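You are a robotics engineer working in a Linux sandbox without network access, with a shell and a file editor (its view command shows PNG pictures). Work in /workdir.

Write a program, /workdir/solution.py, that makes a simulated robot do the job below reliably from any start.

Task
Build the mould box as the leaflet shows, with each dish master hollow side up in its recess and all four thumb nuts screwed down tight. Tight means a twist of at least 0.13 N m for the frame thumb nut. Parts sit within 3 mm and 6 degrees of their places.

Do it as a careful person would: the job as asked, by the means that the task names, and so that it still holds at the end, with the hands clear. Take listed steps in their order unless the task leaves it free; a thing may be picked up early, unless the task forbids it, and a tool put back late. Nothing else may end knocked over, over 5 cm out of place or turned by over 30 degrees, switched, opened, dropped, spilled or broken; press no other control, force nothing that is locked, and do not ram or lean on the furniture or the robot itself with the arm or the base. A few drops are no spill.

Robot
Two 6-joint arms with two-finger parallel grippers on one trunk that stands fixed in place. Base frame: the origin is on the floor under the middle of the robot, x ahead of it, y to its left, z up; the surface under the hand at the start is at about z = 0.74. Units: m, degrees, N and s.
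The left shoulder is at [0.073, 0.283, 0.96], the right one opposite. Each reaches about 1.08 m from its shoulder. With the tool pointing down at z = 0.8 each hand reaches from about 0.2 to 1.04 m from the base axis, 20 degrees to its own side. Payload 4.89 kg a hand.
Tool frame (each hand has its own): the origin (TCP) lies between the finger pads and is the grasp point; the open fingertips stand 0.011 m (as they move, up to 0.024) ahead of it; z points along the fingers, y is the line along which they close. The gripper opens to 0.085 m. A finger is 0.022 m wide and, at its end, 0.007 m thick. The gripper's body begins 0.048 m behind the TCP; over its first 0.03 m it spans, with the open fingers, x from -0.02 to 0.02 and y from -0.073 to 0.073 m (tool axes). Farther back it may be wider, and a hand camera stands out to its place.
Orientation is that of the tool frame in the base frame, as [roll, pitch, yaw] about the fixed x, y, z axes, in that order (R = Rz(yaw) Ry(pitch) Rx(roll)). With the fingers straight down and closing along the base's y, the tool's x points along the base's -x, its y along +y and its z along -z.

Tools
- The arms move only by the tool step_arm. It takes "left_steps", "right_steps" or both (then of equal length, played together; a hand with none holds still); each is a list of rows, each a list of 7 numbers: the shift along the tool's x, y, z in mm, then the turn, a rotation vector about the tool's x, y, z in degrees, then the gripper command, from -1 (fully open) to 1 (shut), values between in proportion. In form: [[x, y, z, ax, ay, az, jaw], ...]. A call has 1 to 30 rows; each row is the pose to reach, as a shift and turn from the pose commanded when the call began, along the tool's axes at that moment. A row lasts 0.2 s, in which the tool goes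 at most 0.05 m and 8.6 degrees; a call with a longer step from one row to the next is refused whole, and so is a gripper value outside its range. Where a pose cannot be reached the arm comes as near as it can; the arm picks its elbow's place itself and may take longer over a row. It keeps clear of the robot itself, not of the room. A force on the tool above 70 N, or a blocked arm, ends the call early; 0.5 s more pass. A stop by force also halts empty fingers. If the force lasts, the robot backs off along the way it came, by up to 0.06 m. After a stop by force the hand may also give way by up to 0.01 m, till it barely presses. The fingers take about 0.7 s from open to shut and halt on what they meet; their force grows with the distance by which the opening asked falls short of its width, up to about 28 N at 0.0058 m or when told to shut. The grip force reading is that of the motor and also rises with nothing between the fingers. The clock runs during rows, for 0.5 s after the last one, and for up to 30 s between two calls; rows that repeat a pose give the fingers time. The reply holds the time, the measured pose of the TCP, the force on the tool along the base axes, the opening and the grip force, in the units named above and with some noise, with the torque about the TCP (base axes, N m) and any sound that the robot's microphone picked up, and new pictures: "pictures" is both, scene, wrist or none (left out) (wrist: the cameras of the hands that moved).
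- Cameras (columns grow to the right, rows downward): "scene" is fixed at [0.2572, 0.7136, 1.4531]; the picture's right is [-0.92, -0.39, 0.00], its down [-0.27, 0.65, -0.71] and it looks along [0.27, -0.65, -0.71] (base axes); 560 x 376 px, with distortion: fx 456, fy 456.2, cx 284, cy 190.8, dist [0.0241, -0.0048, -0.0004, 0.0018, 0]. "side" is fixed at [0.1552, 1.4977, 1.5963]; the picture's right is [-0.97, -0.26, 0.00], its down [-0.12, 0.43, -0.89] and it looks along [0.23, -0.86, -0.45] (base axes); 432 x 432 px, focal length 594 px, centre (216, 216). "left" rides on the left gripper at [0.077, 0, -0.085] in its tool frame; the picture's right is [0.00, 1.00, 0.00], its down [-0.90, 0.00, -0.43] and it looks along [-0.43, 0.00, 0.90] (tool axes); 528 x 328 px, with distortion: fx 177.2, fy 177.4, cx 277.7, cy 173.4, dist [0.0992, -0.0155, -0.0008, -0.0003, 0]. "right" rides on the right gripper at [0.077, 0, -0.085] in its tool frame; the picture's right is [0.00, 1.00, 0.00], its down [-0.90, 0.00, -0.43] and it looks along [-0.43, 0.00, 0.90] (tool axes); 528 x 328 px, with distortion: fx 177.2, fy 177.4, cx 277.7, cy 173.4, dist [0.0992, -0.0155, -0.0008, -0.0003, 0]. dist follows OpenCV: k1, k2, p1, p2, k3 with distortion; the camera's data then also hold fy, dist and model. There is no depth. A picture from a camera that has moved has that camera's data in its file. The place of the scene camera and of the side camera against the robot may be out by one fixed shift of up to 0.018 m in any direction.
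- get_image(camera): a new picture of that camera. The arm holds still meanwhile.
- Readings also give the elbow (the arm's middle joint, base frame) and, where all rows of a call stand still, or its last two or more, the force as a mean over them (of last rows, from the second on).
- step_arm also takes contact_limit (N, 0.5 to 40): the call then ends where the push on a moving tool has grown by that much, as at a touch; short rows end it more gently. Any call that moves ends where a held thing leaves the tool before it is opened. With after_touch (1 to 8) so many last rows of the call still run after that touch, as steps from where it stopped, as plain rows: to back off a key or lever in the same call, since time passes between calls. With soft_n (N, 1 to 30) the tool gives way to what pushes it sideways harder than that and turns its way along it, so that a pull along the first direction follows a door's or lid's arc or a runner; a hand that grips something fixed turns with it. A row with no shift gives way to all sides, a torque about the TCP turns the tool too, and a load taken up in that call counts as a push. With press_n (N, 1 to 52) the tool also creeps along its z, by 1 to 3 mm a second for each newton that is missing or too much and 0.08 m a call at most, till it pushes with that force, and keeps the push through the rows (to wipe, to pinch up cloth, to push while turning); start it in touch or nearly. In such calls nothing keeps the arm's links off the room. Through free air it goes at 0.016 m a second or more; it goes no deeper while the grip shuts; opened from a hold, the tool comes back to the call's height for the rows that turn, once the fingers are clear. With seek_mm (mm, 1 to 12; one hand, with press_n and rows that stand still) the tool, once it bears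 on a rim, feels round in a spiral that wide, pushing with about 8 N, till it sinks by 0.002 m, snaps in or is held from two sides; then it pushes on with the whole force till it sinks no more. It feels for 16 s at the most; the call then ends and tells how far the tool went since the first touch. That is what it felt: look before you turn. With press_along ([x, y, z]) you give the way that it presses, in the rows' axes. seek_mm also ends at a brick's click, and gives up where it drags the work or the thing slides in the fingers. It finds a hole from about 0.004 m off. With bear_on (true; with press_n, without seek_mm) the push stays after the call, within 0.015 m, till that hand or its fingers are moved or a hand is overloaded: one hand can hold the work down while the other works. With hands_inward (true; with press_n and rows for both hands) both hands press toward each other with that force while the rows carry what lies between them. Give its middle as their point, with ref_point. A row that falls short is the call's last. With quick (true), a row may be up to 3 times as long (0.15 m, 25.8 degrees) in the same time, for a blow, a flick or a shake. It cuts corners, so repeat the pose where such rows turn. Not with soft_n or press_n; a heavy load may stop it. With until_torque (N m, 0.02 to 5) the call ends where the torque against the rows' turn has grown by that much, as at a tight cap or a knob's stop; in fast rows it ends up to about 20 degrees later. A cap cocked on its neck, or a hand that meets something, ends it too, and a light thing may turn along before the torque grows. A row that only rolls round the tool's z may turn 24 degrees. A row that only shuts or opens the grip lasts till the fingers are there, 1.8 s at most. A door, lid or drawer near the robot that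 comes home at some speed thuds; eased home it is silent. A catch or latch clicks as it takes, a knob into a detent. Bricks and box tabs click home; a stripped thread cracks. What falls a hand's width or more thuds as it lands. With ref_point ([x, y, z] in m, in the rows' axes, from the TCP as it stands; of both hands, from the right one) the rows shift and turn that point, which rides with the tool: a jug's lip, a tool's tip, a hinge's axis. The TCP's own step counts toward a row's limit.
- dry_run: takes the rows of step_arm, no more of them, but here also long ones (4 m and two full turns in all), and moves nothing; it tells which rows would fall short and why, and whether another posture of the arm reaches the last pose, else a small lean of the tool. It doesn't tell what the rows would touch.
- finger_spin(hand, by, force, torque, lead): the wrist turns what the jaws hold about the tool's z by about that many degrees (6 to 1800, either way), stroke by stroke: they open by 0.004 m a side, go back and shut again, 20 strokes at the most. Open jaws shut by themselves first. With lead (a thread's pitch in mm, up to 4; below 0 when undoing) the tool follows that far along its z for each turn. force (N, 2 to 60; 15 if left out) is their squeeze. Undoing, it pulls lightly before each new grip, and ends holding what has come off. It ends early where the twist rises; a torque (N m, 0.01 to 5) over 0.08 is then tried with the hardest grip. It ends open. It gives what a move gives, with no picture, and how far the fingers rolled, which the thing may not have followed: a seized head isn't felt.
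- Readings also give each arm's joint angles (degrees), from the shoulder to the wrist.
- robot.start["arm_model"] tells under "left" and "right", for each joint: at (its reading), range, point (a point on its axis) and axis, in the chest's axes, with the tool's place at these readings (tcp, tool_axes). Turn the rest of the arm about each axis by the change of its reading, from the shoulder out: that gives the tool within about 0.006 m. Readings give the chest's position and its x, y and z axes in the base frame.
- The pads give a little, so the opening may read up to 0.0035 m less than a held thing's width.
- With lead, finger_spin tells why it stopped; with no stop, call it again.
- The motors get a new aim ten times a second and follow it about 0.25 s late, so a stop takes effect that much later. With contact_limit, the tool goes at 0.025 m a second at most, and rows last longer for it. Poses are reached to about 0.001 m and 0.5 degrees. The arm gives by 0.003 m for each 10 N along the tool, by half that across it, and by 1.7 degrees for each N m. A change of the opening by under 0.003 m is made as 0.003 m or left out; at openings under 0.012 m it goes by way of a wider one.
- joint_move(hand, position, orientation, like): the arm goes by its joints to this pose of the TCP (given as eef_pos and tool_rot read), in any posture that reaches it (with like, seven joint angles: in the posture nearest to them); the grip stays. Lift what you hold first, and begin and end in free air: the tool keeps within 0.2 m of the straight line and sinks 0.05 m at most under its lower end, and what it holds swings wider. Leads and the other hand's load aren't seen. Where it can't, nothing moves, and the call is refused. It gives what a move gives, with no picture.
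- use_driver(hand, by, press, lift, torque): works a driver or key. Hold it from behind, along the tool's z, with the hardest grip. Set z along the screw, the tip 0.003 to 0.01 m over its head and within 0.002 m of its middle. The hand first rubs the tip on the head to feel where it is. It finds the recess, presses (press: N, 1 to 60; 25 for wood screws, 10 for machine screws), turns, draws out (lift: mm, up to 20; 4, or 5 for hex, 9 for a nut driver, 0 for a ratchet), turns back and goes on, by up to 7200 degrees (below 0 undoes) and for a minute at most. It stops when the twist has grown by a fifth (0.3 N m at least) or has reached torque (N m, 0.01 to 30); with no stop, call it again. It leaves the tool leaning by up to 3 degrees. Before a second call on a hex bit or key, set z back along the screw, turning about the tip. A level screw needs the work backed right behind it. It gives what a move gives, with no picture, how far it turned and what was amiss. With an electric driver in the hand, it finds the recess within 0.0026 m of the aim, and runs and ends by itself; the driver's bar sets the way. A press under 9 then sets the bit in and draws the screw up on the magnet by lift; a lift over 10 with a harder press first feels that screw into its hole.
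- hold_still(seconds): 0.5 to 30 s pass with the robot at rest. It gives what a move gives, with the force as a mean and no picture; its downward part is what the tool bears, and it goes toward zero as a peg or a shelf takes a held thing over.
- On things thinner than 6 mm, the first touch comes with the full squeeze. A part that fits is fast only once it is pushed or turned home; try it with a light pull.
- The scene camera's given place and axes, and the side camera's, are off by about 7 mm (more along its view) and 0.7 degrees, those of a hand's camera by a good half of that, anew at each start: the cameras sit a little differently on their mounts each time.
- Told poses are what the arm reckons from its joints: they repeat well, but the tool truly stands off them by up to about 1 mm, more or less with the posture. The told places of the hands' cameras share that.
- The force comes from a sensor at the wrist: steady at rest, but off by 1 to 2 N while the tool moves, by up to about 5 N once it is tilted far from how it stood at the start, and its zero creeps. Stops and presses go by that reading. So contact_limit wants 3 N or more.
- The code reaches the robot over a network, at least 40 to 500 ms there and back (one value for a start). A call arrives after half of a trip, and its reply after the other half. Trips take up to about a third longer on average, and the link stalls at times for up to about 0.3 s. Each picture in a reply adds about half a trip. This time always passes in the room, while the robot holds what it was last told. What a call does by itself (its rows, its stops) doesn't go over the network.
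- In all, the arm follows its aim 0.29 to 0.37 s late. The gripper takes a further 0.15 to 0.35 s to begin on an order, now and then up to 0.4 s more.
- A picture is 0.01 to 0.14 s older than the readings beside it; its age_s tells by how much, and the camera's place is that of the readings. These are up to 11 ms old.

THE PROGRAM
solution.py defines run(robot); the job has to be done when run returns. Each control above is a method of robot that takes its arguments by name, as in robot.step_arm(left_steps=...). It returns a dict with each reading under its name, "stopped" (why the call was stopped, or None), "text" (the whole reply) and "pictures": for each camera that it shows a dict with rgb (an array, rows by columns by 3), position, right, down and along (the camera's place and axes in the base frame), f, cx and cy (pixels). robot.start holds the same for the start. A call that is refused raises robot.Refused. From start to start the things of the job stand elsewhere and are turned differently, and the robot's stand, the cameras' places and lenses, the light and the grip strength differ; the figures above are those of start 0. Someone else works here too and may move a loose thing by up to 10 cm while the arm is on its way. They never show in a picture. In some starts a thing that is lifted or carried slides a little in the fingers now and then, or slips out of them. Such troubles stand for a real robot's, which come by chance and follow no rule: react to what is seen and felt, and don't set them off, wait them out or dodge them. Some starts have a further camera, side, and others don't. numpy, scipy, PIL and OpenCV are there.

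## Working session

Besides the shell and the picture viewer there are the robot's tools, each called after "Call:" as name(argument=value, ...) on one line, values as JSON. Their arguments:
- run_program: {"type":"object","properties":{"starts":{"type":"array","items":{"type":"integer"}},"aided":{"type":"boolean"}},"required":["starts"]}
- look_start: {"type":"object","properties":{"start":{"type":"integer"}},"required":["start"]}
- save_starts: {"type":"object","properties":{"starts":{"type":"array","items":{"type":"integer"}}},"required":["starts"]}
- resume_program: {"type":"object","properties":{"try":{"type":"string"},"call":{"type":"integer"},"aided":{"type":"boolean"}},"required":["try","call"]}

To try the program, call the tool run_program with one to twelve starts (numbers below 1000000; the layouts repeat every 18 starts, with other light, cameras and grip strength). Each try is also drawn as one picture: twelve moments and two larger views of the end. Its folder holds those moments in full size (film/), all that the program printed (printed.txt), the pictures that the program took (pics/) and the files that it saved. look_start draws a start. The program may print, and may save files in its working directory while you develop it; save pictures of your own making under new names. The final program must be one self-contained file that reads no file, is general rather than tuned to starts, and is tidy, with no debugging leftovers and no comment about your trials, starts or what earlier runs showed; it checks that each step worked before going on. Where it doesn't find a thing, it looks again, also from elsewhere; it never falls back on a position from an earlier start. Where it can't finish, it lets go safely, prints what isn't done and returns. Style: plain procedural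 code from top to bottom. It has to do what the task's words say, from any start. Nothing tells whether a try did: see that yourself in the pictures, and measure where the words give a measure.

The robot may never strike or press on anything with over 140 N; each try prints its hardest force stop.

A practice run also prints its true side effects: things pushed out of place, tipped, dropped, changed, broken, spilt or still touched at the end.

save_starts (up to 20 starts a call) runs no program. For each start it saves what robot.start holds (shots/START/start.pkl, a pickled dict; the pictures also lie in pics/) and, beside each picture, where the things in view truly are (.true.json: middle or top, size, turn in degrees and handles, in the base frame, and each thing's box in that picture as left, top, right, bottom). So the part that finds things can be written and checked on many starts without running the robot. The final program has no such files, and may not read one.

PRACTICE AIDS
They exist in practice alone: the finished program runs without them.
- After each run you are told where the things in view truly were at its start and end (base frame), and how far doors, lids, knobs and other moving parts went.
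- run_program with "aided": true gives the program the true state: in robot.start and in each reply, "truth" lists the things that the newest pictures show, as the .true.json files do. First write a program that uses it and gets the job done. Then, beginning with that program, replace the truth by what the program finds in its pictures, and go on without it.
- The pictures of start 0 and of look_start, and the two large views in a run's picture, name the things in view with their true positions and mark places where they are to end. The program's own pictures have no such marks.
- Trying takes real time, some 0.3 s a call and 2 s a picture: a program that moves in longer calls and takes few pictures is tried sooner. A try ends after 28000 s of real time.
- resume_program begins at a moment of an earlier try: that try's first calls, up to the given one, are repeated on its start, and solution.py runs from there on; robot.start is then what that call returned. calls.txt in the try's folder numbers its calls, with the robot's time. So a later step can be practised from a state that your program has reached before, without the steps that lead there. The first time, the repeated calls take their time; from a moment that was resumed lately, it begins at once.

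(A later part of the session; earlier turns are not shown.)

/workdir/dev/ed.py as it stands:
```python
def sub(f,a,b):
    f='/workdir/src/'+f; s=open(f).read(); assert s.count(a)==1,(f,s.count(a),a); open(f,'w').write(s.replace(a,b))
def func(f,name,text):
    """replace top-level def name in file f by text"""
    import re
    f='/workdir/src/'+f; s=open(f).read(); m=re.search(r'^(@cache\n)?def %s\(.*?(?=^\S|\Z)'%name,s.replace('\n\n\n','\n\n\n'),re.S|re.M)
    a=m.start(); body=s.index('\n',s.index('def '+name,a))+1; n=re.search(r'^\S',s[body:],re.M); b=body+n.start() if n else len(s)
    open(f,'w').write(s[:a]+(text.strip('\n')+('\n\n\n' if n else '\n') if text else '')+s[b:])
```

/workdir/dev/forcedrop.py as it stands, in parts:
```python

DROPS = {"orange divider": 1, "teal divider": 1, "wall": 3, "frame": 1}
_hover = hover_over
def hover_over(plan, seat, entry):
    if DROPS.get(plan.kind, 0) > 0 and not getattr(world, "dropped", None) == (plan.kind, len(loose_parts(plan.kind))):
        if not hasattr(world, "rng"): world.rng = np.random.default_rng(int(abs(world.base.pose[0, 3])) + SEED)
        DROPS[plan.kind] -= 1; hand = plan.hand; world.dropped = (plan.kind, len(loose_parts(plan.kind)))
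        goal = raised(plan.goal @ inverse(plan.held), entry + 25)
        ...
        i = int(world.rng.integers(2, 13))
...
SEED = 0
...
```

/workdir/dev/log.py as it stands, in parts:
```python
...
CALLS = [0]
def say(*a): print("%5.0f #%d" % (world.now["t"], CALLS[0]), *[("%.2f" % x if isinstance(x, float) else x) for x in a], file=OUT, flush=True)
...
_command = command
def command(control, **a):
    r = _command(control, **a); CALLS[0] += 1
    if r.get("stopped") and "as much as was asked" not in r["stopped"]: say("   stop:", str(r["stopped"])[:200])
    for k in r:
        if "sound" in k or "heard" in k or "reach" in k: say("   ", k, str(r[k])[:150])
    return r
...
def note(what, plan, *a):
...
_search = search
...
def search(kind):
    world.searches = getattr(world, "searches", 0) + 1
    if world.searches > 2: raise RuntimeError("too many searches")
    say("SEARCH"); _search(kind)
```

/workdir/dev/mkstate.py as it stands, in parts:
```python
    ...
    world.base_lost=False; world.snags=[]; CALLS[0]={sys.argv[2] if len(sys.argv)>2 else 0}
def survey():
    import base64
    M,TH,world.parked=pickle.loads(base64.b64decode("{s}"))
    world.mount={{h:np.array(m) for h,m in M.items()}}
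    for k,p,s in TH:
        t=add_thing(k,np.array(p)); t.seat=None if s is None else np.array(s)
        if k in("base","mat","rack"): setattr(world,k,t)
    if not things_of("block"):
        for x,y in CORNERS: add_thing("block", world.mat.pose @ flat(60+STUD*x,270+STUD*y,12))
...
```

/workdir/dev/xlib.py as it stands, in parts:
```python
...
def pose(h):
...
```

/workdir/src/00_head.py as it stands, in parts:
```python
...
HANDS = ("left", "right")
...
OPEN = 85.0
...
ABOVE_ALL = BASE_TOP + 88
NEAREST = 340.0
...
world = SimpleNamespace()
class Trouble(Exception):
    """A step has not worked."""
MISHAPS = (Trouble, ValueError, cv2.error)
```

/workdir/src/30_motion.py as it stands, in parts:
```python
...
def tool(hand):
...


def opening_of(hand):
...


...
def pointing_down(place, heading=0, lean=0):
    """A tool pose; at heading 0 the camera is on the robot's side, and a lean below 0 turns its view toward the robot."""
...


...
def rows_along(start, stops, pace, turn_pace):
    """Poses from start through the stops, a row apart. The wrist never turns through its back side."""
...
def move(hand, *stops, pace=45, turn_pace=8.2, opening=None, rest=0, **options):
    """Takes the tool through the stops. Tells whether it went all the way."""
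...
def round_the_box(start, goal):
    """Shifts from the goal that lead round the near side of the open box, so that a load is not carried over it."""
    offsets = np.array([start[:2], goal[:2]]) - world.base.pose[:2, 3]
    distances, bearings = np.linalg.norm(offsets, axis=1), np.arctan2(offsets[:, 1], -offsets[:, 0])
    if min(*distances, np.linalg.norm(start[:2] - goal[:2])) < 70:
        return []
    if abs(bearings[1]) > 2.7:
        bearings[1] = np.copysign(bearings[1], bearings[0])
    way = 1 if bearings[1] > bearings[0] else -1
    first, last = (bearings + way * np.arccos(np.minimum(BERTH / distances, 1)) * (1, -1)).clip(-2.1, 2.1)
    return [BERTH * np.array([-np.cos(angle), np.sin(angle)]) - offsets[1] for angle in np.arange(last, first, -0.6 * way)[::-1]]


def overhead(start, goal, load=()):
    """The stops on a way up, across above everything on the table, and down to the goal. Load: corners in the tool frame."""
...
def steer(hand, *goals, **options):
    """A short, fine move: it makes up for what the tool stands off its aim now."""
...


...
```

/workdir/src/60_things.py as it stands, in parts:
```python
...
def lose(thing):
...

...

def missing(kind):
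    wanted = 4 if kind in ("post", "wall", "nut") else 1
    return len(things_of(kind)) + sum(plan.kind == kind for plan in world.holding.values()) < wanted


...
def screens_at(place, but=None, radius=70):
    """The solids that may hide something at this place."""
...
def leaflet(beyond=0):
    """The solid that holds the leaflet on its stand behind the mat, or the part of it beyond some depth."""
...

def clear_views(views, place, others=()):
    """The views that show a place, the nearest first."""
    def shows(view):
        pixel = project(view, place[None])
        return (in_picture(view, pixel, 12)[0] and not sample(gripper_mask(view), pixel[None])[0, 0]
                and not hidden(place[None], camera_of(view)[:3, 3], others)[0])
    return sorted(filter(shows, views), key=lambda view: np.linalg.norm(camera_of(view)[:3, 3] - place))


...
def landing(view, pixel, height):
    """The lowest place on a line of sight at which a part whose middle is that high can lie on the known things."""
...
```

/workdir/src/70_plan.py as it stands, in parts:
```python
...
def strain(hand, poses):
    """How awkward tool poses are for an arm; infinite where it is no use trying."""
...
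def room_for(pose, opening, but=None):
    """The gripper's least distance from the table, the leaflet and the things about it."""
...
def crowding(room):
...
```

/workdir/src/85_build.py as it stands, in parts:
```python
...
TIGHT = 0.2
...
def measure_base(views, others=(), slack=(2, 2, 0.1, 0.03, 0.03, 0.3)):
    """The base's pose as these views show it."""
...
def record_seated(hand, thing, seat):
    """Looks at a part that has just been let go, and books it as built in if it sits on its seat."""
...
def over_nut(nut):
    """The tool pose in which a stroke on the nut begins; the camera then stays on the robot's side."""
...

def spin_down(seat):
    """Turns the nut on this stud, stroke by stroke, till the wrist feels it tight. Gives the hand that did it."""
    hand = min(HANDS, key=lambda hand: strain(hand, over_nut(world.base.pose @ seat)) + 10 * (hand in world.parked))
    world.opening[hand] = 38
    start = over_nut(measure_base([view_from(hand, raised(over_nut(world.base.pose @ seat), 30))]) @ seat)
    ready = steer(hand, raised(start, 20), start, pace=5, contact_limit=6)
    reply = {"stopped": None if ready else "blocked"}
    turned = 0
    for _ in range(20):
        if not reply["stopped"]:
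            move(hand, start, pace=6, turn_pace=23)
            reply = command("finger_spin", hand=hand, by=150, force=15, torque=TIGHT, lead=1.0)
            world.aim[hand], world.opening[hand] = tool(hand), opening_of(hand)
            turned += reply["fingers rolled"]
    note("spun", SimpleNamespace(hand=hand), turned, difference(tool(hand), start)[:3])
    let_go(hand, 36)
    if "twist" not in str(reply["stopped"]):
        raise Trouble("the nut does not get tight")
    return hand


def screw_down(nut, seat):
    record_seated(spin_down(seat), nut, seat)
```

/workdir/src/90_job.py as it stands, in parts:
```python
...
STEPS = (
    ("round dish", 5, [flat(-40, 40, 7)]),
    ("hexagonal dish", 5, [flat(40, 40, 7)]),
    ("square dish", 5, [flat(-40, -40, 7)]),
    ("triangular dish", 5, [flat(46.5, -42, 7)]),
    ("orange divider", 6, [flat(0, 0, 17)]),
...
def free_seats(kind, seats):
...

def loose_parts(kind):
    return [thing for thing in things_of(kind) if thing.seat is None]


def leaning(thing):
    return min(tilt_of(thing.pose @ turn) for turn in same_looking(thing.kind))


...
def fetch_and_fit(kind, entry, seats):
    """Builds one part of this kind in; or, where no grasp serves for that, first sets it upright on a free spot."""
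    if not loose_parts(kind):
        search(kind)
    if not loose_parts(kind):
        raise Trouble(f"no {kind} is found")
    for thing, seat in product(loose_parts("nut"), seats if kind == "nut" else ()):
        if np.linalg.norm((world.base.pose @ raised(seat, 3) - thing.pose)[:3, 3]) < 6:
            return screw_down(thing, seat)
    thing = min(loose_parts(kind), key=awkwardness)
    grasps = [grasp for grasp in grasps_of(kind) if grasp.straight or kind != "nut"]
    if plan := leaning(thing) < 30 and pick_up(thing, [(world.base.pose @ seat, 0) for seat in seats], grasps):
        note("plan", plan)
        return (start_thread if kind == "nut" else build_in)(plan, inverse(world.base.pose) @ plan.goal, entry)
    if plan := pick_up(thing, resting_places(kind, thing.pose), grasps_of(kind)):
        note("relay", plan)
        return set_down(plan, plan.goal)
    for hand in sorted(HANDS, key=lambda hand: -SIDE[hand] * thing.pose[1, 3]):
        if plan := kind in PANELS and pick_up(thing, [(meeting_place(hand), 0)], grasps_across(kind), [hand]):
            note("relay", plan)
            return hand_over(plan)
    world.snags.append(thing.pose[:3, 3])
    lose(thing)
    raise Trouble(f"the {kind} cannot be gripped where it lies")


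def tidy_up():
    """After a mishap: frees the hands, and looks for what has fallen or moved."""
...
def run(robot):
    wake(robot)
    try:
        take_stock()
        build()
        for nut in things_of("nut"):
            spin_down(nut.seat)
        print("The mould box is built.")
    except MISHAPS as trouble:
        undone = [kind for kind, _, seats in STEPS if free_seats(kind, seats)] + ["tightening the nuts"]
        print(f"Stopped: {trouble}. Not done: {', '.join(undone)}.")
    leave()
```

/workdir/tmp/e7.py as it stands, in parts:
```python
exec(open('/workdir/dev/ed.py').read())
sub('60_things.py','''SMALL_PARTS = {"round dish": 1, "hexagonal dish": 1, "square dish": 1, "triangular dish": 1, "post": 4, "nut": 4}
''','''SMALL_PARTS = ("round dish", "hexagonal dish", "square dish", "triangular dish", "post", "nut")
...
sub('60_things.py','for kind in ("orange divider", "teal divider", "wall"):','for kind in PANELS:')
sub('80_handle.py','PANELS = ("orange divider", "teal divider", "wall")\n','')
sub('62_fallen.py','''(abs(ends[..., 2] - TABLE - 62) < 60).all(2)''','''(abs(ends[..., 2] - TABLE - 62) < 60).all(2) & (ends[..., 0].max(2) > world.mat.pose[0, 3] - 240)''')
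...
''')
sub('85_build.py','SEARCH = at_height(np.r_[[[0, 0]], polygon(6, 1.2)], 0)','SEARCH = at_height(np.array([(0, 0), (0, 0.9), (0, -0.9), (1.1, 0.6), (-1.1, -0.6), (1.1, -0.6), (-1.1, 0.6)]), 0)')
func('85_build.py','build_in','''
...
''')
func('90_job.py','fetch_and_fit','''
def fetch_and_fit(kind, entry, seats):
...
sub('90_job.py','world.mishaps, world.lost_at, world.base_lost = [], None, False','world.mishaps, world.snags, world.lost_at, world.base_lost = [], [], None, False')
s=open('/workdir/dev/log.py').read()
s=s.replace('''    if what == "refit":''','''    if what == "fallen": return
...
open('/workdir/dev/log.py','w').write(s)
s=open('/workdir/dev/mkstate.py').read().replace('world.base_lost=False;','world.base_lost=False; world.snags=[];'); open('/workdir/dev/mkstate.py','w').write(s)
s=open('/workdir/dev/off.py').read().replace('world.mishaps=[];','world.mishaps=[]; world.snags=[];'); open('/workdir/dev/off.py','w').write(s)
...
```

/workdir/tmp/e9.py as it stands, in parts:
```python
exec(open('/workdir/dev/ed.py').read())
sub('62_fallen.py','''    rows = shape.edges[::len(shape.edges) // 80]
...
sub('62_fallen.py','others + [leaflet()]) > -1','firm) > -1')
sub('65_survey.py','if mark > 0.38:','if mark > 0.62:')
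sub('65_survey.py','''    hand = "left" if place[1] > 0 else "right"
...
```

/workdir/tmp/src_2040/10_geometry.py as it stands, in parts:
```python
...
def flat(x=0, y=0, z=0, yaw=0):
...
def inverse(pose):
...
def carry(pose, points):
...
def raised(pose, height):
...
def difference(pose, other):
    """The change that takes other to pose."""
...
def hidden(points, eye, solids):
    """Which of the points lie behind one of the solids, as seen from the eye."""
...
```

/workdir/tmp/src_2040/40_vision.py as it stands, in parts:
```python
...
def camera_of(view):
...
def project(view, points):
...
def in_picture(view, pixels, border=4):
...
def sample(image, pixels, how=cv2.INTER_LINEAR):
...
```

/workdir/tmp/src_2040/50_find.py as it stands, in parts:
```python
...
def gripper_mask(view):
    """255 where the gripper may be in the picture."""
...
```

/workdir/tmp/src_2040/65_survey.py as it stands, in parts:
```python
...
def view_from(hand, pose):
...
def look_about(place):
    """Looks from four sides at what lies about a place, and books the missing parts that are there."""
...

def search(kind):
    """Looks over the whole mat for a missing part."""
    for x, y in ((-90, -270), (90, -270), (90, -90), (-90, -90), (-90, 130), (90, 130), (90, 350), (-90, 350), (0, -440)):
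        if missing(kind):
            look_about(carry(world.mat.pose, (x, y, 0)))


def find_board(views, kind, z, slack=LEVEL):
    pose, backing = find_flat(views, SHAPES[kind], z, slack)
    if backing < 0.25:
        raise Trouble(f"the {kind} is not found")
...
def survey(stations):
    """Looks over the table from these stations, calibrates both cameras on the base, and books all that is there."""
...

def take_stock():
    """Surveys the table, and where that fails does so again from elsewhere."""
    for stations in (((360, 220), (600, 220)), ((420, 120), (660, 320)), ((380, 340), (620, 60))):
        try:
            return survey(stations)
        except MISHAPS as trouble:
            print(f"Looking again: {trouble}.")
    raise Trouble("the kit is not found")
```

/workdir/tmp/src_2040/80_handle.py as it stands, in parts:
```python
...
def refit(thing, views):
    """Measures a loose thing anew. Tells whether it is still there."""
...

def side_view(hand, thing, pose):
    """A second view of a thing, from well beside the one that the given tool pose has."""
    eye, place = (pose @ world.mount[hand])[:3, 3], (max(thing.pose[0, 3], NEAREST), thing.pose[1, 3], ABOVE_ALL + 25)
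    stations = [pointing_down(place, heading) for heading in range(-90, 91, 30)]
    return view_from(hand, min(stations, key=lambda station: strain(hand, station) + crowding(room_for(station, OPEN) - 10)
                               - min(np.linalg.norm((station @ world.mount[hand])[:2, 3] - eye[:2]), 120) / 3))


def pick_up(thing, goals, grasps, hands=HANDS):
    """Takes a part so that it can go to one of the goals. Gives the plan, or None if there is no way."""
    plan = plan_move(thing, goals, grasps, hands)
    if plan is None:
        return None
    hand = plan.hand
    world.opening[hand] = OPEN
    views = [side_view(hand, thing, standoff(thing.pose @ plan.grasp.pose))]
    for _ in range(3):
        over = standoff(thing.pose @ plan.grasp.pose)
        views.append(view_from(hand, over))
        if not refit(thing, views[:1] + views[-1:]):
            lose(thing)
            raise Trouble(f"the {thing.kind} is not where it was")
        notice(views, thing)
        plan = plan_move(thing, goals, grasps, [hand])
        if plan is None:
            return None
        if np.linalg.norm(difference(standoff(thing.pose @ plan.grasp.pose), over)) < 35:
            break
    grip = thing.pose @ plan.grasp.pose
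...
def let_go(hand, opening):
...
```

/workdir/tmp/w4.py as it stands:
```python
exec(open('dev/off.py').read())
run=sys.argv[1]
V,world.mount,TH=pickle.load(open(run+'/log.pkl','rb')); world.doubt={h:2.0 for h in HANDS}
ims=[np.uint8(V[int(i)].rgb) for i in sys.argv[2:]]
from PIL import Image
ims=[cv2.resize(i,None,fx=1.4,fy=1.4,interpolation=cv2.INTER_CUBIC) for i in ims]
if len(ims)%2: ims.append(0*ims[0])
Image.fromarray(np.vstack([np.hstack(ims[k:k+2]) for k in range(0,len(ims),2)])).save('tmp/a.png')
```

```bash
cd /workdir && python3 - <<'E'
exec(open('dev/ed.py').read())
func('85_build.py','spin_down','''
def spin_down(seat):
    """Turns the nut on this stud, stroke by stroke, till the wrist feels it tight. Gives the hand that did it."""
    start = over_nut(world.base.pose @ seat)
    hand = min(HANDS, key=lambda hand: strain(hand, start) + 10 * (hand in world.parked))
    world.opening[hand] = 38
    start = over_nut(measure_base([view_from(hand, raised(start, 30))]) @ seat)
    stopped = not steer(hand, raised(start, 20), start, pace=5, contact_limit=6)
    start = world.aim[hand]
    for _ in range(20):
        if not stopped:
            move(hand, start, turn_pace=23)
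            stopped = command("finger_spin", hand=hand, by=150, force=15, torque=TIGHT, lead=1.0)["stopped"]
            world.aim[hand], world.opening[hand] = tool(hand), opening_of(hand)
    tight = "twist" in str(stopped) and opening_of(hand) > 26
    note("spun", SimpleNamespace(hand=hand), world.__dict__.pop("rolled", 0), difference(tool(hand), start)[:3])
    let_go(hand, 36)
    if not tight:
        raise Trouble("the nut does not get tight")
    return hand
''')
func('85_build.py','screw_down','''
def screw_down(nut, seat):
    try:
        hand = spin_down(seat)
    except Trouble:
        lose(nut)
        raise
    record_seated(hand, nut, seat)
''')
sub('90_job.py','''    if not loose_parts(kind):
        search(kind)
    if not loose_parts(kind):
        raise Trouble(f"no {kind} is found")
    for thing, seat in product(loose_parts("nut"), seats if kind == "nut" else ()):
        if np.linalg.norm((world.base.pose @ raised(seat, 3) - thing.pose)[:3, 3]) < 6:
            return screw_down(thing, seat)
    thing = min(loose_parts(kind), key=awkwardness)
''','''    thing = min(loose_parts(kind), key=awkwardness)
    for seat in seats:
        if kind == "nut" and np.linalg.norm((world.base.pose @ raised(seat, 3) - thing.pose)[:3, 3]) < 6:
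            return screw_down(thing, seat)
''')
sub('90_job.py','''    """Builds one part of this kind in; or, where no grasp serves for that, first sets it upright on a free spot."""''',
'''    """Brings one part of this kind a step on: a nut that is on its stud is screwed down, any other part goes to a seat,
    and one that no grasp serves for that is first set upright on a free spot."""''')
func('90_job.py','build','''
def build(kind, entry, seats):
    """Does one step of the leaflet."""
    for _ in range(4 * len(seats) + 8):
        try:
            tidy_up()
            if not (loose_parts(kind) or search(kind)):
                break
            fetch_and_fit(kind, entry, free_seats(kind, seats))
        except MISHAPS as trouble:
            note("trouble", trouble)
            print(f"Trying again: {trouble}.")
        if not free_seats(kind, seats):
            return
    raise Trouble(f"the {kind} could not be built in")
''')
sub('90_job.py','''        build()
''','''        for step in STEPS:
            build(*step)
''')
s=open('src/90_job.py').read()
a=s.index('def loose_parts'); b=s.index('def leaning'); lp=s[a:b]
open('src/90_job.py','w').write(s[:a]+s[b:])
sub('60_things.py','def missing(kind):',lp+'def missing(kind):')
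func('65_survey.py','search','''
def search(kind):
    """Looks over the whole mat for a missing part, and then once more from other places. Tells whether it is found."""
    stations = ((-90, -270), (90, -270), (90, -90), (-90, -90), (-90, 130), (90, 130), (90, 350), (-90, 350), (0, -440))
    for shift, (x, y) in product((0, 90), stations):
        look_about(carry(world.mat.pose, (x, y + shift, 0)))
        if loose_parts(kind):
            return True
    return False
''')
s=open('dev/log.py').read()
s=s.replace('say("SEARCH"); _search(kind)','say("SEARCH"); return _search(kind)')
s=s.replace('''    r = _command(control, **a); CALLS[0] += 1
''','''    r = _command(control, **a); CALLS[0] += 1
    if "fingers rolled" in r: world.rolled = getattr(world, "rolled", 0) + r["fingers rolled"]
''').replace('and "as much as was asked" not in r["stopped"]:','and "as much as was asked" not in r["stopped"] and "twist" not in r["stopped"]:')
open('dev/log.py','w').write(s)
s=open('dev/mkstate.py').read().replace('def survey():','def take_stock():')
open('dev/mkstate.py','w').write(s)
open('dev/nospin.py','w').write('''
def spin_down(seat):
    return min(HANDS, key=lambda hand: hand in world.parked)
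def screw_down(nut, seat):
    nut.seat = seat; nut.pose = world.base.pose @ seat
''')
open('dev/forcedrop.py','w').write('''
DROPS = {"round dish": 1, "square dish": 1, "triangular dish": 1, "teal divider": 1, "post": 3, "frame": 1, "nut": 3}
_hover = hover_over
def hover_over(plan, seat, entry):
    if DROPS.get(plan.kind, 0) > 0 and not getattr(world, "dropped", None) == (plan.kind, len(loose_parts(plan.kind))):
        if not hasattr(world, "rng"): world.rng = np.random.default_rng(int(abs(world.base.pose[0, 3])) + SEED)
        DROPS[plan.kind] -= 1; hand = plan.hand; world.dropped = (plan.kind, len(loose_parts(plan.kind)))
        goal = raised(plan.goal @ inverse(plan.held), entry + 25)
        rows = rows_along(world.aim[hand], overhead(world.aim[hand], goal, [carry(plan.held, plan.shape.corners)]), 35, 8.2)
        i = int(world.rng.integers(2, min(len(rows), 17) + 1))
        move(hand, *rows[:i], pace=36)
        del world.holding[hand]
        move(hand, opening=plan.grasp.width + 5)
        world.lost_at = tool(hand)[:3, 3]
        say("DROP", plan.kind, i, len(rows), world.lost_at)
        raise Trouble("dropped on purpose")
    return _hover(plan, seat, entry)
SEED = 0
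''')
E
cat > tmp/t15.py <<'E'
exec(open('/workdir/dev/off.py').read())
world.base=SimpleNamespace(pose=flat(560,0,771))
for s,g in (((400,300),(645,85)),((400,300),(645,-85)),((400,300),(475,-85)),((400,300),(475,85)),((600,-300),(645,0)),((600,-300),(560,85)),((500,-300),(475,0)),((720,100),(420,-50)),((720,-20),(645,85)),((430,0),(645,-85)),((700,10),(645,0))):
    print(s,g,[np.round(x+g).astype(int).tolist() for x in round_the_box(np.array(s,float),np.array(g,float))])
E
python3 tmp/t15.py
```

```text
(400, 300) (645, 85) []
(400, 300) (645, -85) [[407, -47], [461, -125], [549, -160], [641, -138]]
(400, 300) (475, -85) [[403, -29], [447, -113]]
(400, 300) (475, 85) []
(600, -300) (645, 0) []
(600, -300) (560, 85) [[404, -36], [411, 58], [470, 132], [560, 160]]
(500, -300) (475, 0) [[400, 0]]
(720, 100) (420, -50) [[542, 159], [455, 121], [405, 41], [409, -54]]
(720, -20) (645, 85) [[641, -138], [549, -160], [461, -125], [407, -47], [407, 47], [461, 125], [549, 160], [641, 138]]
(430, 0) (645, -85) [[407, -47], [461, -125], [549, -160], [641, -138]]
(700, 10) (645, 0) []
```

```bash
cd /workdir && python3 - <<'E'
exec(open('dev/ed.py').read())
sub('30_motion.py','np.linalg.norm(start[:2] - goal[:2])) < 70:','np.linalg.norm(start[:2] - goal[:2])) < 70 or abs(bearings).min() > 2.1:')
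E
dev/build.sh dev/log.py dev/forcedrop.py dev/nospin.py
```

```text
(no output)
```

Call:
run_program(starts=[16,4], aided=true)

```text
start 16: the program ran to its end; ended at 1426 s after 982 calls; force stops 0; side effects: none; picture: runs/025_start16/film.png
truly, at the start (base frame, m): mould box base middle [0.647, 0.012, 0.792], turned -110.0 degrees; round dish master middle [0.43, 0.284, 0.761], turned -74.0 degrees; hexagonal dish master middle [0.391, 0.137, 0.759], turned -14.0 degrees; square dish master middle [0.403, 0.363, 0.761], turned 169.0 degrees; triangular dish master middle [0.469, 0.174, 0.761], turned -13.0 degrees; orange divider middle [0.434, -0.283, 0.773], turned -91.0 degrees; teal divider middle [0.486, -0.284, 0.773], turned -91.0 degrees; grooved corner post middle [0.554, -0.167, 0.776], turned -108.0 degrees; grooved corner post middle [0.398, -0.337, 0.776], turned -168.0 degrees; grooved corner post middle [0.472, 0.108, 0.776], turned -18.0 degrees; grooved corner post middle [0.726, -0.166, 0.776], turned 46.0 degrees; wall panel middle [0.538, -0.284, 0.775], turned -91.0 degrees; wall panel middle [0.59, -0.285, 0.775], turned -91.0 degrees; wall panel middle [0.642, -0.285, 0.775], turned -91.0 degrees; wall panel middle [0.694, -0.286, 0.775], turned -91.0 degrees; top frame middle [0.629, 0.27, 0.765], turned -91.0 degrees
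truly, at the end (base frame, m): mould box base middle [0.647, 0.012, 0.792], turned -110.0 degrees; round dish master middle [0.698, 0.035, 0.778], turned -68.0 degrees; hexagonal dish master middle [0.671, -0.04, 0.778], turned -50.0 degrees; square dish master middle [0.623, 0.063, 0.778], turned 160.0 degrees; triangular dish master middle [0.584, -0.019, 0.778], turned 10.0 degrees; orange divider middle [0.647, 0.012, 0.788], turned -110.0 degrees; teal divider middle [0.647, 0.012, 0.788], turned 160.0 degrees; grooved corner post middle [0.538, -0.039, 0.794], turned -111.0 degrees; grooved corner post middle [0.697, -0.097, 0.794], turned 160.0 degrees; grooved corner post middle [0.596, 0.121, 0.794], turned -21.0 degrees; grooved corner post middle [0.755, 0.062, 0.794], turned 70.0 degrees; wall panel middle [0.617, -0.068, 0.796], turned 160.0 degrees; wall panel middle [0.567, 0.041, 0.796], turned -110.0 degrees; wall panel middle [0.726, -0.017, 0.796], turned -110.0 degrees; wall panel middle [0.676, 0.091, 0.796], turned 160.0 degrees; top frame middle [0.646, 0.012, 0.825], turned -110.0 degrees
Trying again: dropped on purpose.
Trying again: dropped on purpose.
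Trying again: dropped on purpose.
Trying again: the orange divider has slipped out of the fingers.
Trying again: dropped on purpose.
Trying again: dropped on purpose.
Trying again: dropped on purpose.
Trying again: dropped on purpose.
Trying again: dropped on purpose.
Trying again: dropped on purpose.
Trying again: the grip missed the nut.
Trying again: the nut is not where it was.
Trying again: the nut has slipped out of the fingers.
Trying again: dropped on purpose.
The mould box is built.

start 4: the program ran to its end; ended at 1456 s after 950 calls; force stops 0; side effects: none; picture: runs/025_start4/film.png
truly, at the start (base frame, m): mould box base middle [0.617, 0.016, 0.792], turned -92.0 degrees; round dish master middle [0.458, 0.301, 0.761], turned -92.0 degrees; hexagonal dish master middle [0.425, 0.129, 0.761], turned -26.0 degrees; square dish master middle [0.427, 0.386, 0.761], turned -162.0 degrees; triangular dish master middle [0.423, 0.211, 0.761], turned 78.0 degrees; orange divider middle [0.427, -0.264, 0.773], turned -92.0 degrees; teal divider middle [0.479, -0.265, 0.773], turned -92.0 degrees; grooved corner post middle [0.447, 0.066, 0.776], turned -92.0 degrees; grooved corner post middle [0.636, -0.146, 0.776], turned -67.0 degrees; grooved corner post middle [0.397, 0.021, 0.776], turned -129.0 degrees; grooved corner post middle [0.439, -0.059, 0.776], turned -14.0 degrees; wall panel middle [0.531, -0.266, 0.775], turned -92.0 degrees; wall panel middle [0.583, -0.268, 0.775], turned -92.0 degrees; wall panel middle [0.635, -0.269, 0.775], turned -92.0 degrees; wall panel middle [0.687, -0.271, 0.775], turned -92.0 degrees; top frame middle [0.633, 0.286, 0.765], turned -92.0 degrees
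truly, at the end (base frame, m): mould box base middle [0.617, 0.017, 0.792], turned -92.0 degrees; round dish master middle [0.658, 0.055, 0.778], turned -97.0 degrees; hexagonal dish master middle [0.656, -0.024, 0.778], turned 29.0 degrees; square dish master middle [0.578, 0.058, 0.778], turned 179.0 degrees; triangular dish master middle [0.567, -0.032, 0.778], turned 28.0 degrees; orange divider middle [0.617, 0.017, 0.788], turned -91.0 degrees; teal divider middle [0.617, 0.016, 0.788], turned -2.0 degrees; grooved corner post middle [0.534, 0.104, 0.794], turned -92.0 degrees; grooved corner post middle [0.529, -0.065, 0.794], turned -92.0 degrees; grooved corner post middle [0.704, 0.099, 0.794], turned -92.0 degrees; grooved corner post middle [0.699, -0.07, 0.794], turned -2.0 degrees; wall panel middle [0.62, 0.102, 0.796], turned 179.0 degrees; wall panel middle [0.614, -0.067, 0.796], turned 178.0 degrees; wall panel middle [0.532, 0.02, 0.796], turned -91.0 degrees; wall panel middle [0.701, 0.015, 0.796], turned -92.0 degrees; top frame middle [0.617, 0.017, 0.825], turned -92.0 degrees
Trying again: dropped on purpose.
Trying again: dropped on purpose.
Trying again: dropped on purpose.
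Trying again: dropped on purpose.
Trying again: dropped on purpose.
Trying again: dropped on purpose.
Trying again: dropped on purpose.
Trying again: dropped on purpose.
Trying again: dropped on purpose.
Trying again: the nut is not where it was.
Trying again: the nut is not where it was.
Trying again: dropped on purpose.
Trying again: dropped on purpose.
The mould box is built.
```

```bash
cd /workdir; for r in runs/025_start16 runs/025_start4; do echo == $r; grep "TROUBLE\|slid\|relay\|FOUND\|DROP\|stop:\|SEARCH\|met\|missed\|Error" $r/notes.txt | grep -v purpose | cut -c1-140; done; awk '$1>=1130 && $1<=1300' runs/025_start4/notes.txt | grep -v "base\|hold" | cut -c1-150 | head -40
```

```text
== runs/025_start16
  123 #67 DROP round dish 11 18 [600.8 126.1 890.3]
  162 #92 relay round dish left cost 181 open 62 width 47.3 heading 87 lean 49 -> heading -0 [436.2   1.7 772.3]
  290 #178 DROP square dish 8 18 [482.4 254.1 890.9]
  363 #231 DROP triangular dish 14 14 [593.8 -10.3 825.3]
  437 #284    stop: stopped in row 8 (right hand): the held thing left the tool; the commanded pose is now the measured one
  437 #284 TROUBLE the orange divider has slipped out of the fingers 
  449 #292   FOUND orange divider (array([ 448.7, -267.9,  787.5]), 'tilt 1') 0.74
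  514 #337 DROP teal divider 7 20 [ 516.3 -235.   912.9]
  526 #345   FOUND teal divider (array([ 518.7, -227.3,  802.6]), 'tilt 18') 0.79
  597 #390 DROP post 4 15 [ 398.7 -335.8  913.8]
  675 #444 DROP post 2 11 [471.8 108.8 883.5]
  754 #499 DROP post 5 8 [ 549.4 -134.6  913.7]
  830 #553   slid [-0.   0.  13.2 -0.1 -1.1 -0. ] 0.32 [-0.5 -1.5 -0.7] w 26.0
 1087 #742 DROP frame 2 14 [630.  358.6 855.4]
 1097 #750   FOUND frame (array([629.3, 271.7, 763.6]), 'tilt 180') 0.77
 1162 #795 DROP nut 5 12 [504.2 337.  888. ]
 1188 #814   missed [-1.1 -0.5  1. ] w 0.0
 1192 #817 TROUBLE the grip missed the nut 
 1201 #823 TROUBLE the nut is not where it was 
 1266 #871    stop: stopped in row 5 (left hand): the held thing left the tool; the commanded pose is now the measured one
 1266 #871 TROUBLE the nut has slipped out of the fingers 
 1334 #920 DROP nut 2 10 [658.3 240.3 857.6]
 1366 #943   slid [ 0.6 -0.   2.4  0.   1.1  0. ] 0.59 [-0.3  0.1  0.2] w 21.3
== runs/025_start4
  126 #67 DROP round dish 12 17 [617.2 104.2 890.2]
  247 #154 DROP square dish 2 18 [427.3 386.4 860.6]
  329 #207 DROP triangular dish 3 16 [419.  221.6 889.9]
  452 #292 DROP teal divider 5 18 [ 489.1 -260.4  913.7]
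  464 #300   FOUND teal divider (array([ 463. , -252.8,  767.4]), 'tilt 90') 0.83
  490 #313 relay teal divider right cost 90 open 62.00 width 46.0 heading 78 lean 0 -> heading -0 [480.   0. 950.]
  594 #379 DROP post 2 17 [396.9  21.1 884. ]
  668 #432 DROP post 6 13 [450.5  -4.1 914.2]
  751 #487 DROP post 9 9 [534.3 103.5 914.8]
 1101 #728 DROP frame 12 14 [614.3 -72.4 882.6]
 1115 #737   FOUND frame (array([616.6,  15.6, 825.4]), 'tilt 0') 0.74
 1185 #782 DROP nut 7 13 [557.1 140.8 888.5]
 1222 #802 TROUBLE the nut is not where it was 
 1249 #816 TROUBLE the nut is not where it was 
 1327 #865 DROP nut 9 9 [534.1 102.3 888.7]
 1358 #888 DROP nut 7 21 [599.1 238.1 888.2]
 1137 #749   gripped 187 [ 0.1 -0.4 -0. ] seeming [-0.  -0.  -0.6] 0.76
 1139 #750 plan frame right cost 7 open 40 width 24.0 heading -1 lean 0 -> heading -1 [617.1  15.9 824.1]
 1151 #759   insert 2.01 [0.3 0.7 5.4] 78.49 [-0.8  0.7  5. ] w 24.0
 1161 #767   seated 0.79 0.83 [ 0.   0.1  0.6 -0.   0.2  0. ] [-1.   0.5  0.7] w 85.3
 1161 #767   placed [ 0.4 -0.   0.4 -0.1  0.1 -0. ] 0.79 [-1.   0.5  0.7] w 85.3
 1161 #767 STEP nut
 1171 #773   refit nut view 193 [568.8 159.6 755. ] tilt 0 moved [ 1.1 -0.5 -0.3] 0.77
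 1180 #779   gripped 194 [-0.5 -0.2 -0. ] seeming [-0.  -0.1 -2.9] 0.76
 1181 #780 plan nut right cost 16 open 38 width 22.0 heading -74 lean 0 -> heading -1 [534.2 102.9 834.1]
 1185 #782     heard thud
 1185 #782 DROP nut 7 13 [557.1 140.8 888.5]
 1185 #782 TROUBLE dropped on purpose 
 1201 #791   ABOUT 195 [557.1 140.8 888.5]
 1201 #791 STEP nut
 1212 #797   refit nut view 200 [557.2 140.6 755. ] tilt 0 moved [ 0.3 -0.4 -0. ] 0.72
 1222 #802   refit nut view 201 [550.7 208.1 746. ] tilt 0 moved [-6.5 67.5 -9. ] -0.34
 1222 #802 TROUBLE the nut is not where it was 
 1236 #810   ABOUT 202 [557.2 140.6 755. ]
 1236 #810 STEP nut
 1249 #816   refit nut view 207 [550.6 206.5 746. ] tilt 0 moved [-6.4 65.4 -9. ] -0.02
 1249 #816 TROUBLE the nut is not where it was 
 1263 #824   ABOUT 208 [557.  141.2 755. ]
 1263 #824 STEP nut
 1272 #830   refit nut view 213 [557.  140.6 755.1] tilt 0 moved [ 0.  -0.4  0. ] 0.70
 1282 #836   gripped 214 [-0.7 -0.1 -0. ] seeming [-0.5  0.5 -1.8] 0.77
 1284 #837 plan nut left cost 19 open 38 width 21.2 heading -87 lean 0 -> heading 14 [704.2  99.  834.2]
 1295 #843   touch 6.55 [0.3 0.2 0. ] w 21.2
```

```bash
cd /workdir && python3 tmp/w4.py runs/025_start4 199 200 201 213
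```

```text
(no output)
```

View /workdir/tmp/a.png

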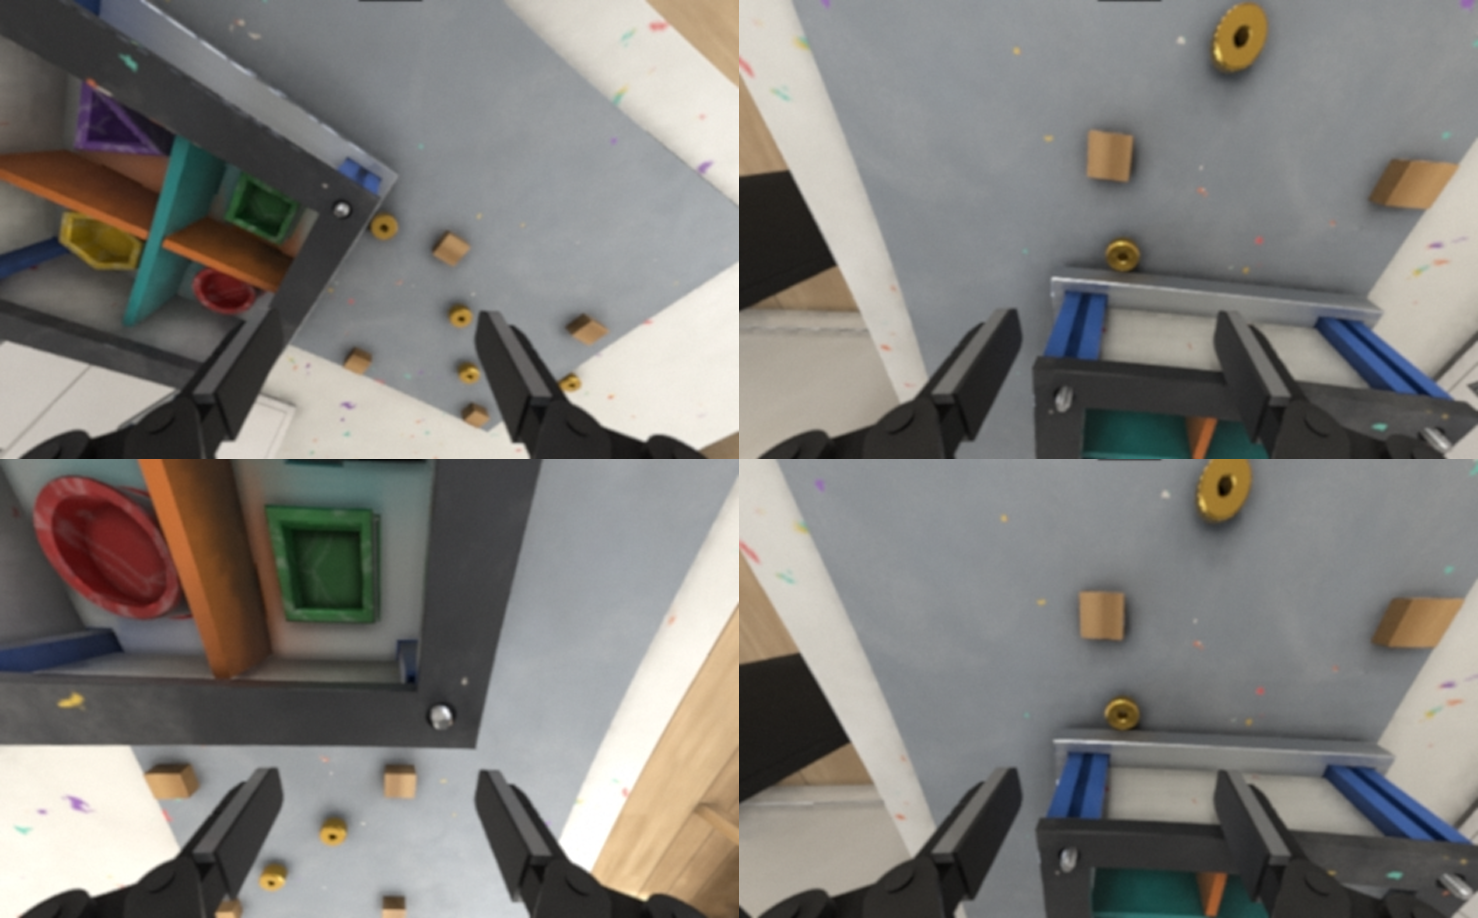

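```bash
cd /workdir && python3 - <<'E'
exec(open('dev/ed.py').read())
func('60_things.py','clear_views','''
def shows(view, place, others):
    pixel = project(view, place[None])
    return (in_picture(view, pixel, 12)[0] and not sample(gripper_mask(view), pixel[None])[0, 0]
            and not hidden(place[None], camera_of(view)[:3, 3], others)[0])


def clear_views(views, place, others=()):
    """The views that show a place, the nearest first."""
    shown = [view for view in views if shows(view, place, others)]
    return sorted(shown, key=lambda view: np.linalg.norm(camera_of(view)[:3, 3] - place))
''')
func('80_handle.py','side_view','''
def side_view(hand, thing, pose):
    """A second view of a thing, from well beside the one that the given tool pose has."""
    first_eye, middle = (pose @ world.mount[hand])[:3, 3], thing.pose[:3, 3]
    stations, costs = [], []
    for heading in range(-90, 91, 30):
        station = pointing_down((max(middle[0], NEAREST), middle[1], ABOVE_ALL + 25), heading)
        eye = (station @ world.mount[hand])[:3, 3]
        screened = hidden(carry(thing.pose, thing.shape.corners), eye, screens_at(middle, thing)).mean()
        stations.append(station)
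        costs.append(strain(hand, station) + crowding(room_for(station, OPEN) - 10) + 60 * screened
                     - min(np.linalg.norm((eye - first_eye)[:2]), 120) / 3)
    return view_from(hand, stations[np.argmin(costs)])
''')
sub('80_handle.py','''        if not refit(thing, views[:1] + views[-1:]):
''','''        shown = [view for view in views if shows(view, thing.pose[:3, 3], screens_at(thing.pose[:3, 3], thing))] or views
        if not refit(thing, shown[:1] + shown[1:][-1:]):
''')
E
dev/build.sh dev/log.py
```

```text
(no output)
```

Call:
run_program(starts=[21,25,28,29])

```text
start 21: the program ran to its end; ended at 1862 s after 860 calls; force stops 0; side effects: none; picture: runs/026_start21/film.png
truly, at the start (base frame, m): mould box base middle [0.673, 0.052, 0.792], turned -90.0 degrees; round dish master middle [0.468, 0.333, 0.761], turned 75.0 degrees; hexagonal dish master middle [0.567, -0.103, 0.761], turned 107.0 degrees; square dish master middle [0.511, 0.446, 0.761], turned 31.0 degrees; triangular dish master middle [0.509, 0.103, 0.761], turned -148.0 degrees; orange divider middle [0.489, -0.232, 0.773], turned -90.0 degrees; teal divider middle [0.541, -0.232, 0.773], turned -90.0 degrees; grooved corner post middle [0.455, 0.031, 0.776], turned 160.0 degrees; grooved corner post middle [0.452, -0.124, 0.776], turned 53.0 degrees; grooved corner post middle [0.775, -0.101, 0.776], turned 33.0 degrees; grooved corner post middle [0.5, -0.082, 0.776], turned -90.0 degrees; wall panel middle [0.593, -0.233, 0.775], turned -90.0 degrees; wall panel middle [0.645, -0.233, 0.775], turned -90.0 degrees; wall panel middle [0.697, -0.234, 0.775], turned -90.0 degrees; wall panel middle [0.749, -0.234, 0.775], turned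 -90.0 degrees; top frame middle [0.683, 0.322, 0.765], turned -90.0 degrees
truly, at the end (base frame, m): mould box base middle [0.672, 0.052, 0.792], turned -91.0 degrees; round dish master middle [0.713, 0.092, 0.778], turned 69.0 degrees; hexagonal dish master middle [0.712, 0.012, 0.778], turned 150.0 degrees; square dish master middle [0.633, 0.092, 0.778], turned 0.0 degrees; triangular dish master middle [0.63, 0.013, 0.778], turned -90.0 degrees; orange divider middle [0.672, 0.052, 0.788], turned -90.0 degrees; teal divider middle [0.673, 0.052, 0.788], turned 179.0 degrees; grooved corner post middle [0.586, -0.032, 0.794], turned 180.0 degrees; grooved corner post middle [0.758, 0.136, 0.794], turned 90.0 degrees; grooved corner post middle [0.756, -0.033, 0.794], turned 0.0 degrees; grooved corner post middle [0.588, 0.138, 0.794], turned -91.0 degrees; wall panel middle [0.672, -0.033, 0.796], turned 180.0 degrees; wall panel middle [0.674, 0.137, 0.796], turned 180.0 degrees; wall panel middle [0.587, 0.054, 0.796], turned -91.0 degrees; wall panel middle [0.757, 0.052, 0.796], turned -91.0 degrees; top frame middle [0.672, 0.051, 0.825], turned -91.0 degrees
The mould box is built.

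start 25: the program ran to its end; ended at 1947 s after 871 calls; force stops 0; side effects: none; picture: runs/026_start25/film.png
truly, at the start (base frame, m): mould box base middle [0.532, -0.093, 0.792], turned -95.0 degrees; round dish master middle [0.387, 0.253, 0.761], turned 78.0 degrees; hexagonal dish master middle [0.321, 0.033, 0.761], turned 125.0 degrees; square dish master middle [0.353, 0.335, 0.759], turned -172.0 degrees; triangular dish master middle [0.333, 0.121, 0.761], turned -97.0 degrees; orange divider middle [0.324, -0.359, 0.773], turned -95.0 degrees; teal divider middle [0.376, -0.364, 0.773], turned -95.0 degrees; grooved corner post middle [0.403, 0.029, 0.776], turned 102.0 degrees; grooved corner post middle [0.337, -0.135, 0.776], turned -51.0 degrees; grooved corner post middle [0.514, -0.252, 0.776], turned 124.0 degrees; grooved corner post middle [0.303, -0.187, 0.776], turned 98.0 degrees; wall panel middle [0.428, -0.369, 0.775], turned -95.0 degrees; wall panel middle [0.479, -0.374, 0.775], turned -95.0 degrees; wall panel middle [0.531, -0.379, 0.775], turned -95.0 degrees; wall panel middle [0.583, -0.384, 0.775], turned -95.0 degrees; top frame middle [0.565, 0.176, 0.765], turned -95.0 degrees
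truly, at the end (base frame, m): mould box base middle [0.531, -0.092, 0.792], turned -95.0 degrees; round dish master middle [0.574, -0.056, 0.778], turned 89.0 degrees; hexagonal dish master middle [0.567, -0.136, 0.778], turned 145.0 degrees; square dish master middle [0.495, -0.049, 0.778], turned 175.0 degrees; triangular dish master middle [0.485, -0.128, 0.778], turned -96.0 degrees; orange divider middle [0.531, -0.092, 0.788], turned 85.0 degrees; teal divider middle [0.531, -0.092, 0.788], turned -5.0 degrees; grooved corner post middle [0.454, 0.0, 0.794], turned 85.0 degrees; grooved corner post middle [0.623, -0.015, 0.794], turned -96.0 degrees; grooved corner post middle [0.439, -0.17, 0.794], turned 85.0 degrees; grooved corner post middle [0.608, -0.184, 0.794], turned 85.0 degrees; wall panel middle [0.524, -0.177, 0.796], turned 175.0 degrees; wall panel middle [0.539, -0.008, 0.796], turned 175.0 degrees; wall panel middle [0.447, -0.085, 0.796], turned -95.0 degrees; wall panel middle [0.615, -0.1, 0.796], turned -95.0 degrees; top frame middle [0.531, -0.092, 0.825], turned -95.0 degrees
The mould box is built.

start 28: the program ran to its end; ended at 1781 s after 851 calls; force stops 0; side effects: none; picture: runs/026_start28/film.png
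truly, at the start (base frame, m): mould box base middle [0.517, -0.011, 0.792], turned -91.0 degrees; round dish master middle [0.281, 0.049, 0.757], turned 79.0 degrees; hexagonal dish master middle [0.278, -0.051, 0.757], turned 37.0 degrees; square dish master middle [0.375, 0.389, 0.761], turned -88.0 degrees; triangular dish master middle [0.384, 0.154, 0.761], turned 54.0 degrees; orange divider middle [0.328, -0.291, 0.773], turned -91.0 degrees; teal divider middle [0.38, -0.292, 0.773], turned -91.0 degrees; grooved corner post middle [0.379, 0.218, 0.776], turned -83.0 degrees; grooved corner post middle [0.309, 0.156, 0.776], turned 54.0 degrees; grooved corner post middle [0.458, -0.168, 0.776], turned -139.0 degrees; grooved corner post middle [0.376, -0.077, 0.776], turned 52.0 degrees; wall panel middle [0.432, -0.294, 0.775], turned -91.0 degrees; wall panel middle [0.484, -0.295, 0.775], turned -91.0 degrees; wall panel middle [0.536, -0.296, 0.775], turned -91.0 degrees; wall panel middle [0.588, -0.297, 0.775], turned -91.0 degrees; top frame middle [0.532, 0.259, 0.765], turned -91.0 degrees
truly, at the end (base frame, m): mould box base middle [0.516, -0.009, 0.792], turned -91.0 degrees; round dish master middle [0.557, 0.03, 0.778], turned 83.0 degrees; hexagonal dish master middle [0.555, -0.05, 0.778], turned 29.0 degrees; square dish master middle [0.477, 0.031, 0.778], turned -91.0 degrees; triangular dish master middle [0.479, -0.058, 0.778], turned 149.0 degrees; orange divider middle [0.516, -0.009, 0.788], turned -91.0 degrees; teal divider middle [0.515, -0.009, 0.788], turned 179.0 degrees; grooved corner post middle [0.433, 0.077, 0.794], turned -91.0 degrees; grooved corner post middle [0.599, -0.095, 0.794], turned 89.0 degrees;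 grooved corner post middle [0.429, -0.093, 0.794], turned 179.0 degrees; grooved corner post middle [0.602, 0.074, 0.794], turned 89.0 degrees; wall panel middle [0.518, 0.075, 0.796], turned 179.0 degrees; wall panel middle [0.515, -0.094, 0.796], turned 179.0 degrees; wall panel middle [0.6, -0.01, 0.796], turned -91.0 degrees; wall panel middle [0.431, -0.008, 0.796], turned -91.0 degrees; top frame middle [0.516, -0.008, 0.825], turned -91.0 degrees
The mould box is built.

start 29: the program ran to its end; ended at 2000 s after 913 calls; force stops 0; side effects: none; picture: runs/026_start29/film.png
truly, at the start (base frame, m): mould box base middle [0.681, -0.061, 0.792], turned -90.0 degrees; round dish master middle [0.455, 0.222, 0.76], turned 47.0 degrees; hexagonal dish master middle [0.443, 0.004, 0.757], turned -32.0 degrees; square dish master middle [0.446, 0.343, 0.757], turned -102.0 degrees; triangular dish master middle [0.517, 0.084, 0.761], turned 7.0 degrees; orange divider middle [0.498, -0.345, 0.773], turned -90.0 degrees; teal divider middle [0.55, -0.346, 0.773], turned -90.0 degrees; grooved corner post middle [0.417, -0.048, 0.753], turned -120.0 degrees; grooved corner post middle [0.522, 0.005, 0.776], turned 93.0 degrees; grooved corner post middle [0.433, -0.184, 0.767], turned -95.0 degrees; grooved corner post middle [0.462, -0.291, 0.776], turned -11.0 degrees; wall panel middle [0.602, -0.346, 0.775], turned -90.0 degrees; wall panel middle [0.654, -0.346, 0.775], turned -90.0 degrees; wall panel middle [0.706, -0.346, 0.775], turned -90.0 degrees; wall panel middle [0.758, -0.346, 0.775], turned -90.0 degrees; top frame middle [0.69, 0.209, 0.765], turned -90.0 degrees
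truly, at the end (base frame, m): mould box base middle [0.68, -0.06, 0.792], turned -90.0 degrees; round dish master middle [0.72, -0.02, 0.778], turned 52.0 degrees; hexagonal dish master middle [0.719, -0.101, 0.778], turned -90.0 degrees; square dish master middle [0.64, -0.021, 0.778], turned -89.0 degrees; triangular dish master middle [0.632, -0.11, 0.778], turned 30.0 degrees; orange divider middle [0.68, -0.06, 0.788], turned 90.0 degrees; teal divider middle [0.68, -0.06, 0.788], turned 180.0 degrees; grooved corner post middle [0.765, 0.024, 0.794], turned 180.0 degrees; grooved corner post middle [0.595, 0.025, 0.794], turned 90.0 degrees; grooved corner post middle [0.595, -0.145, 0.794], turned -90.0 degrees; grooved corner post middle [0.765, -0.145, 0.794], turned 0.0 degrees; wall panel middle [0.68, 0.024, 0.796], turned 180.0 degrees; wall panel middle [0.765, -0.061, 0.796], turned -90.0 degrees; wall panel middle [0.68, -0.145, 0.796], turned -180.0 degrees; wall panel middle [0.595, -0.06, 0.796], turned -90.0 degrees; top frame middle [0.68, -0.061, 0.825], turned -90.0 degrees
Trying again: the fingers met something on the way to the square dish.
Trying again: the square dish is not where it was.
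The mould box is built.
```

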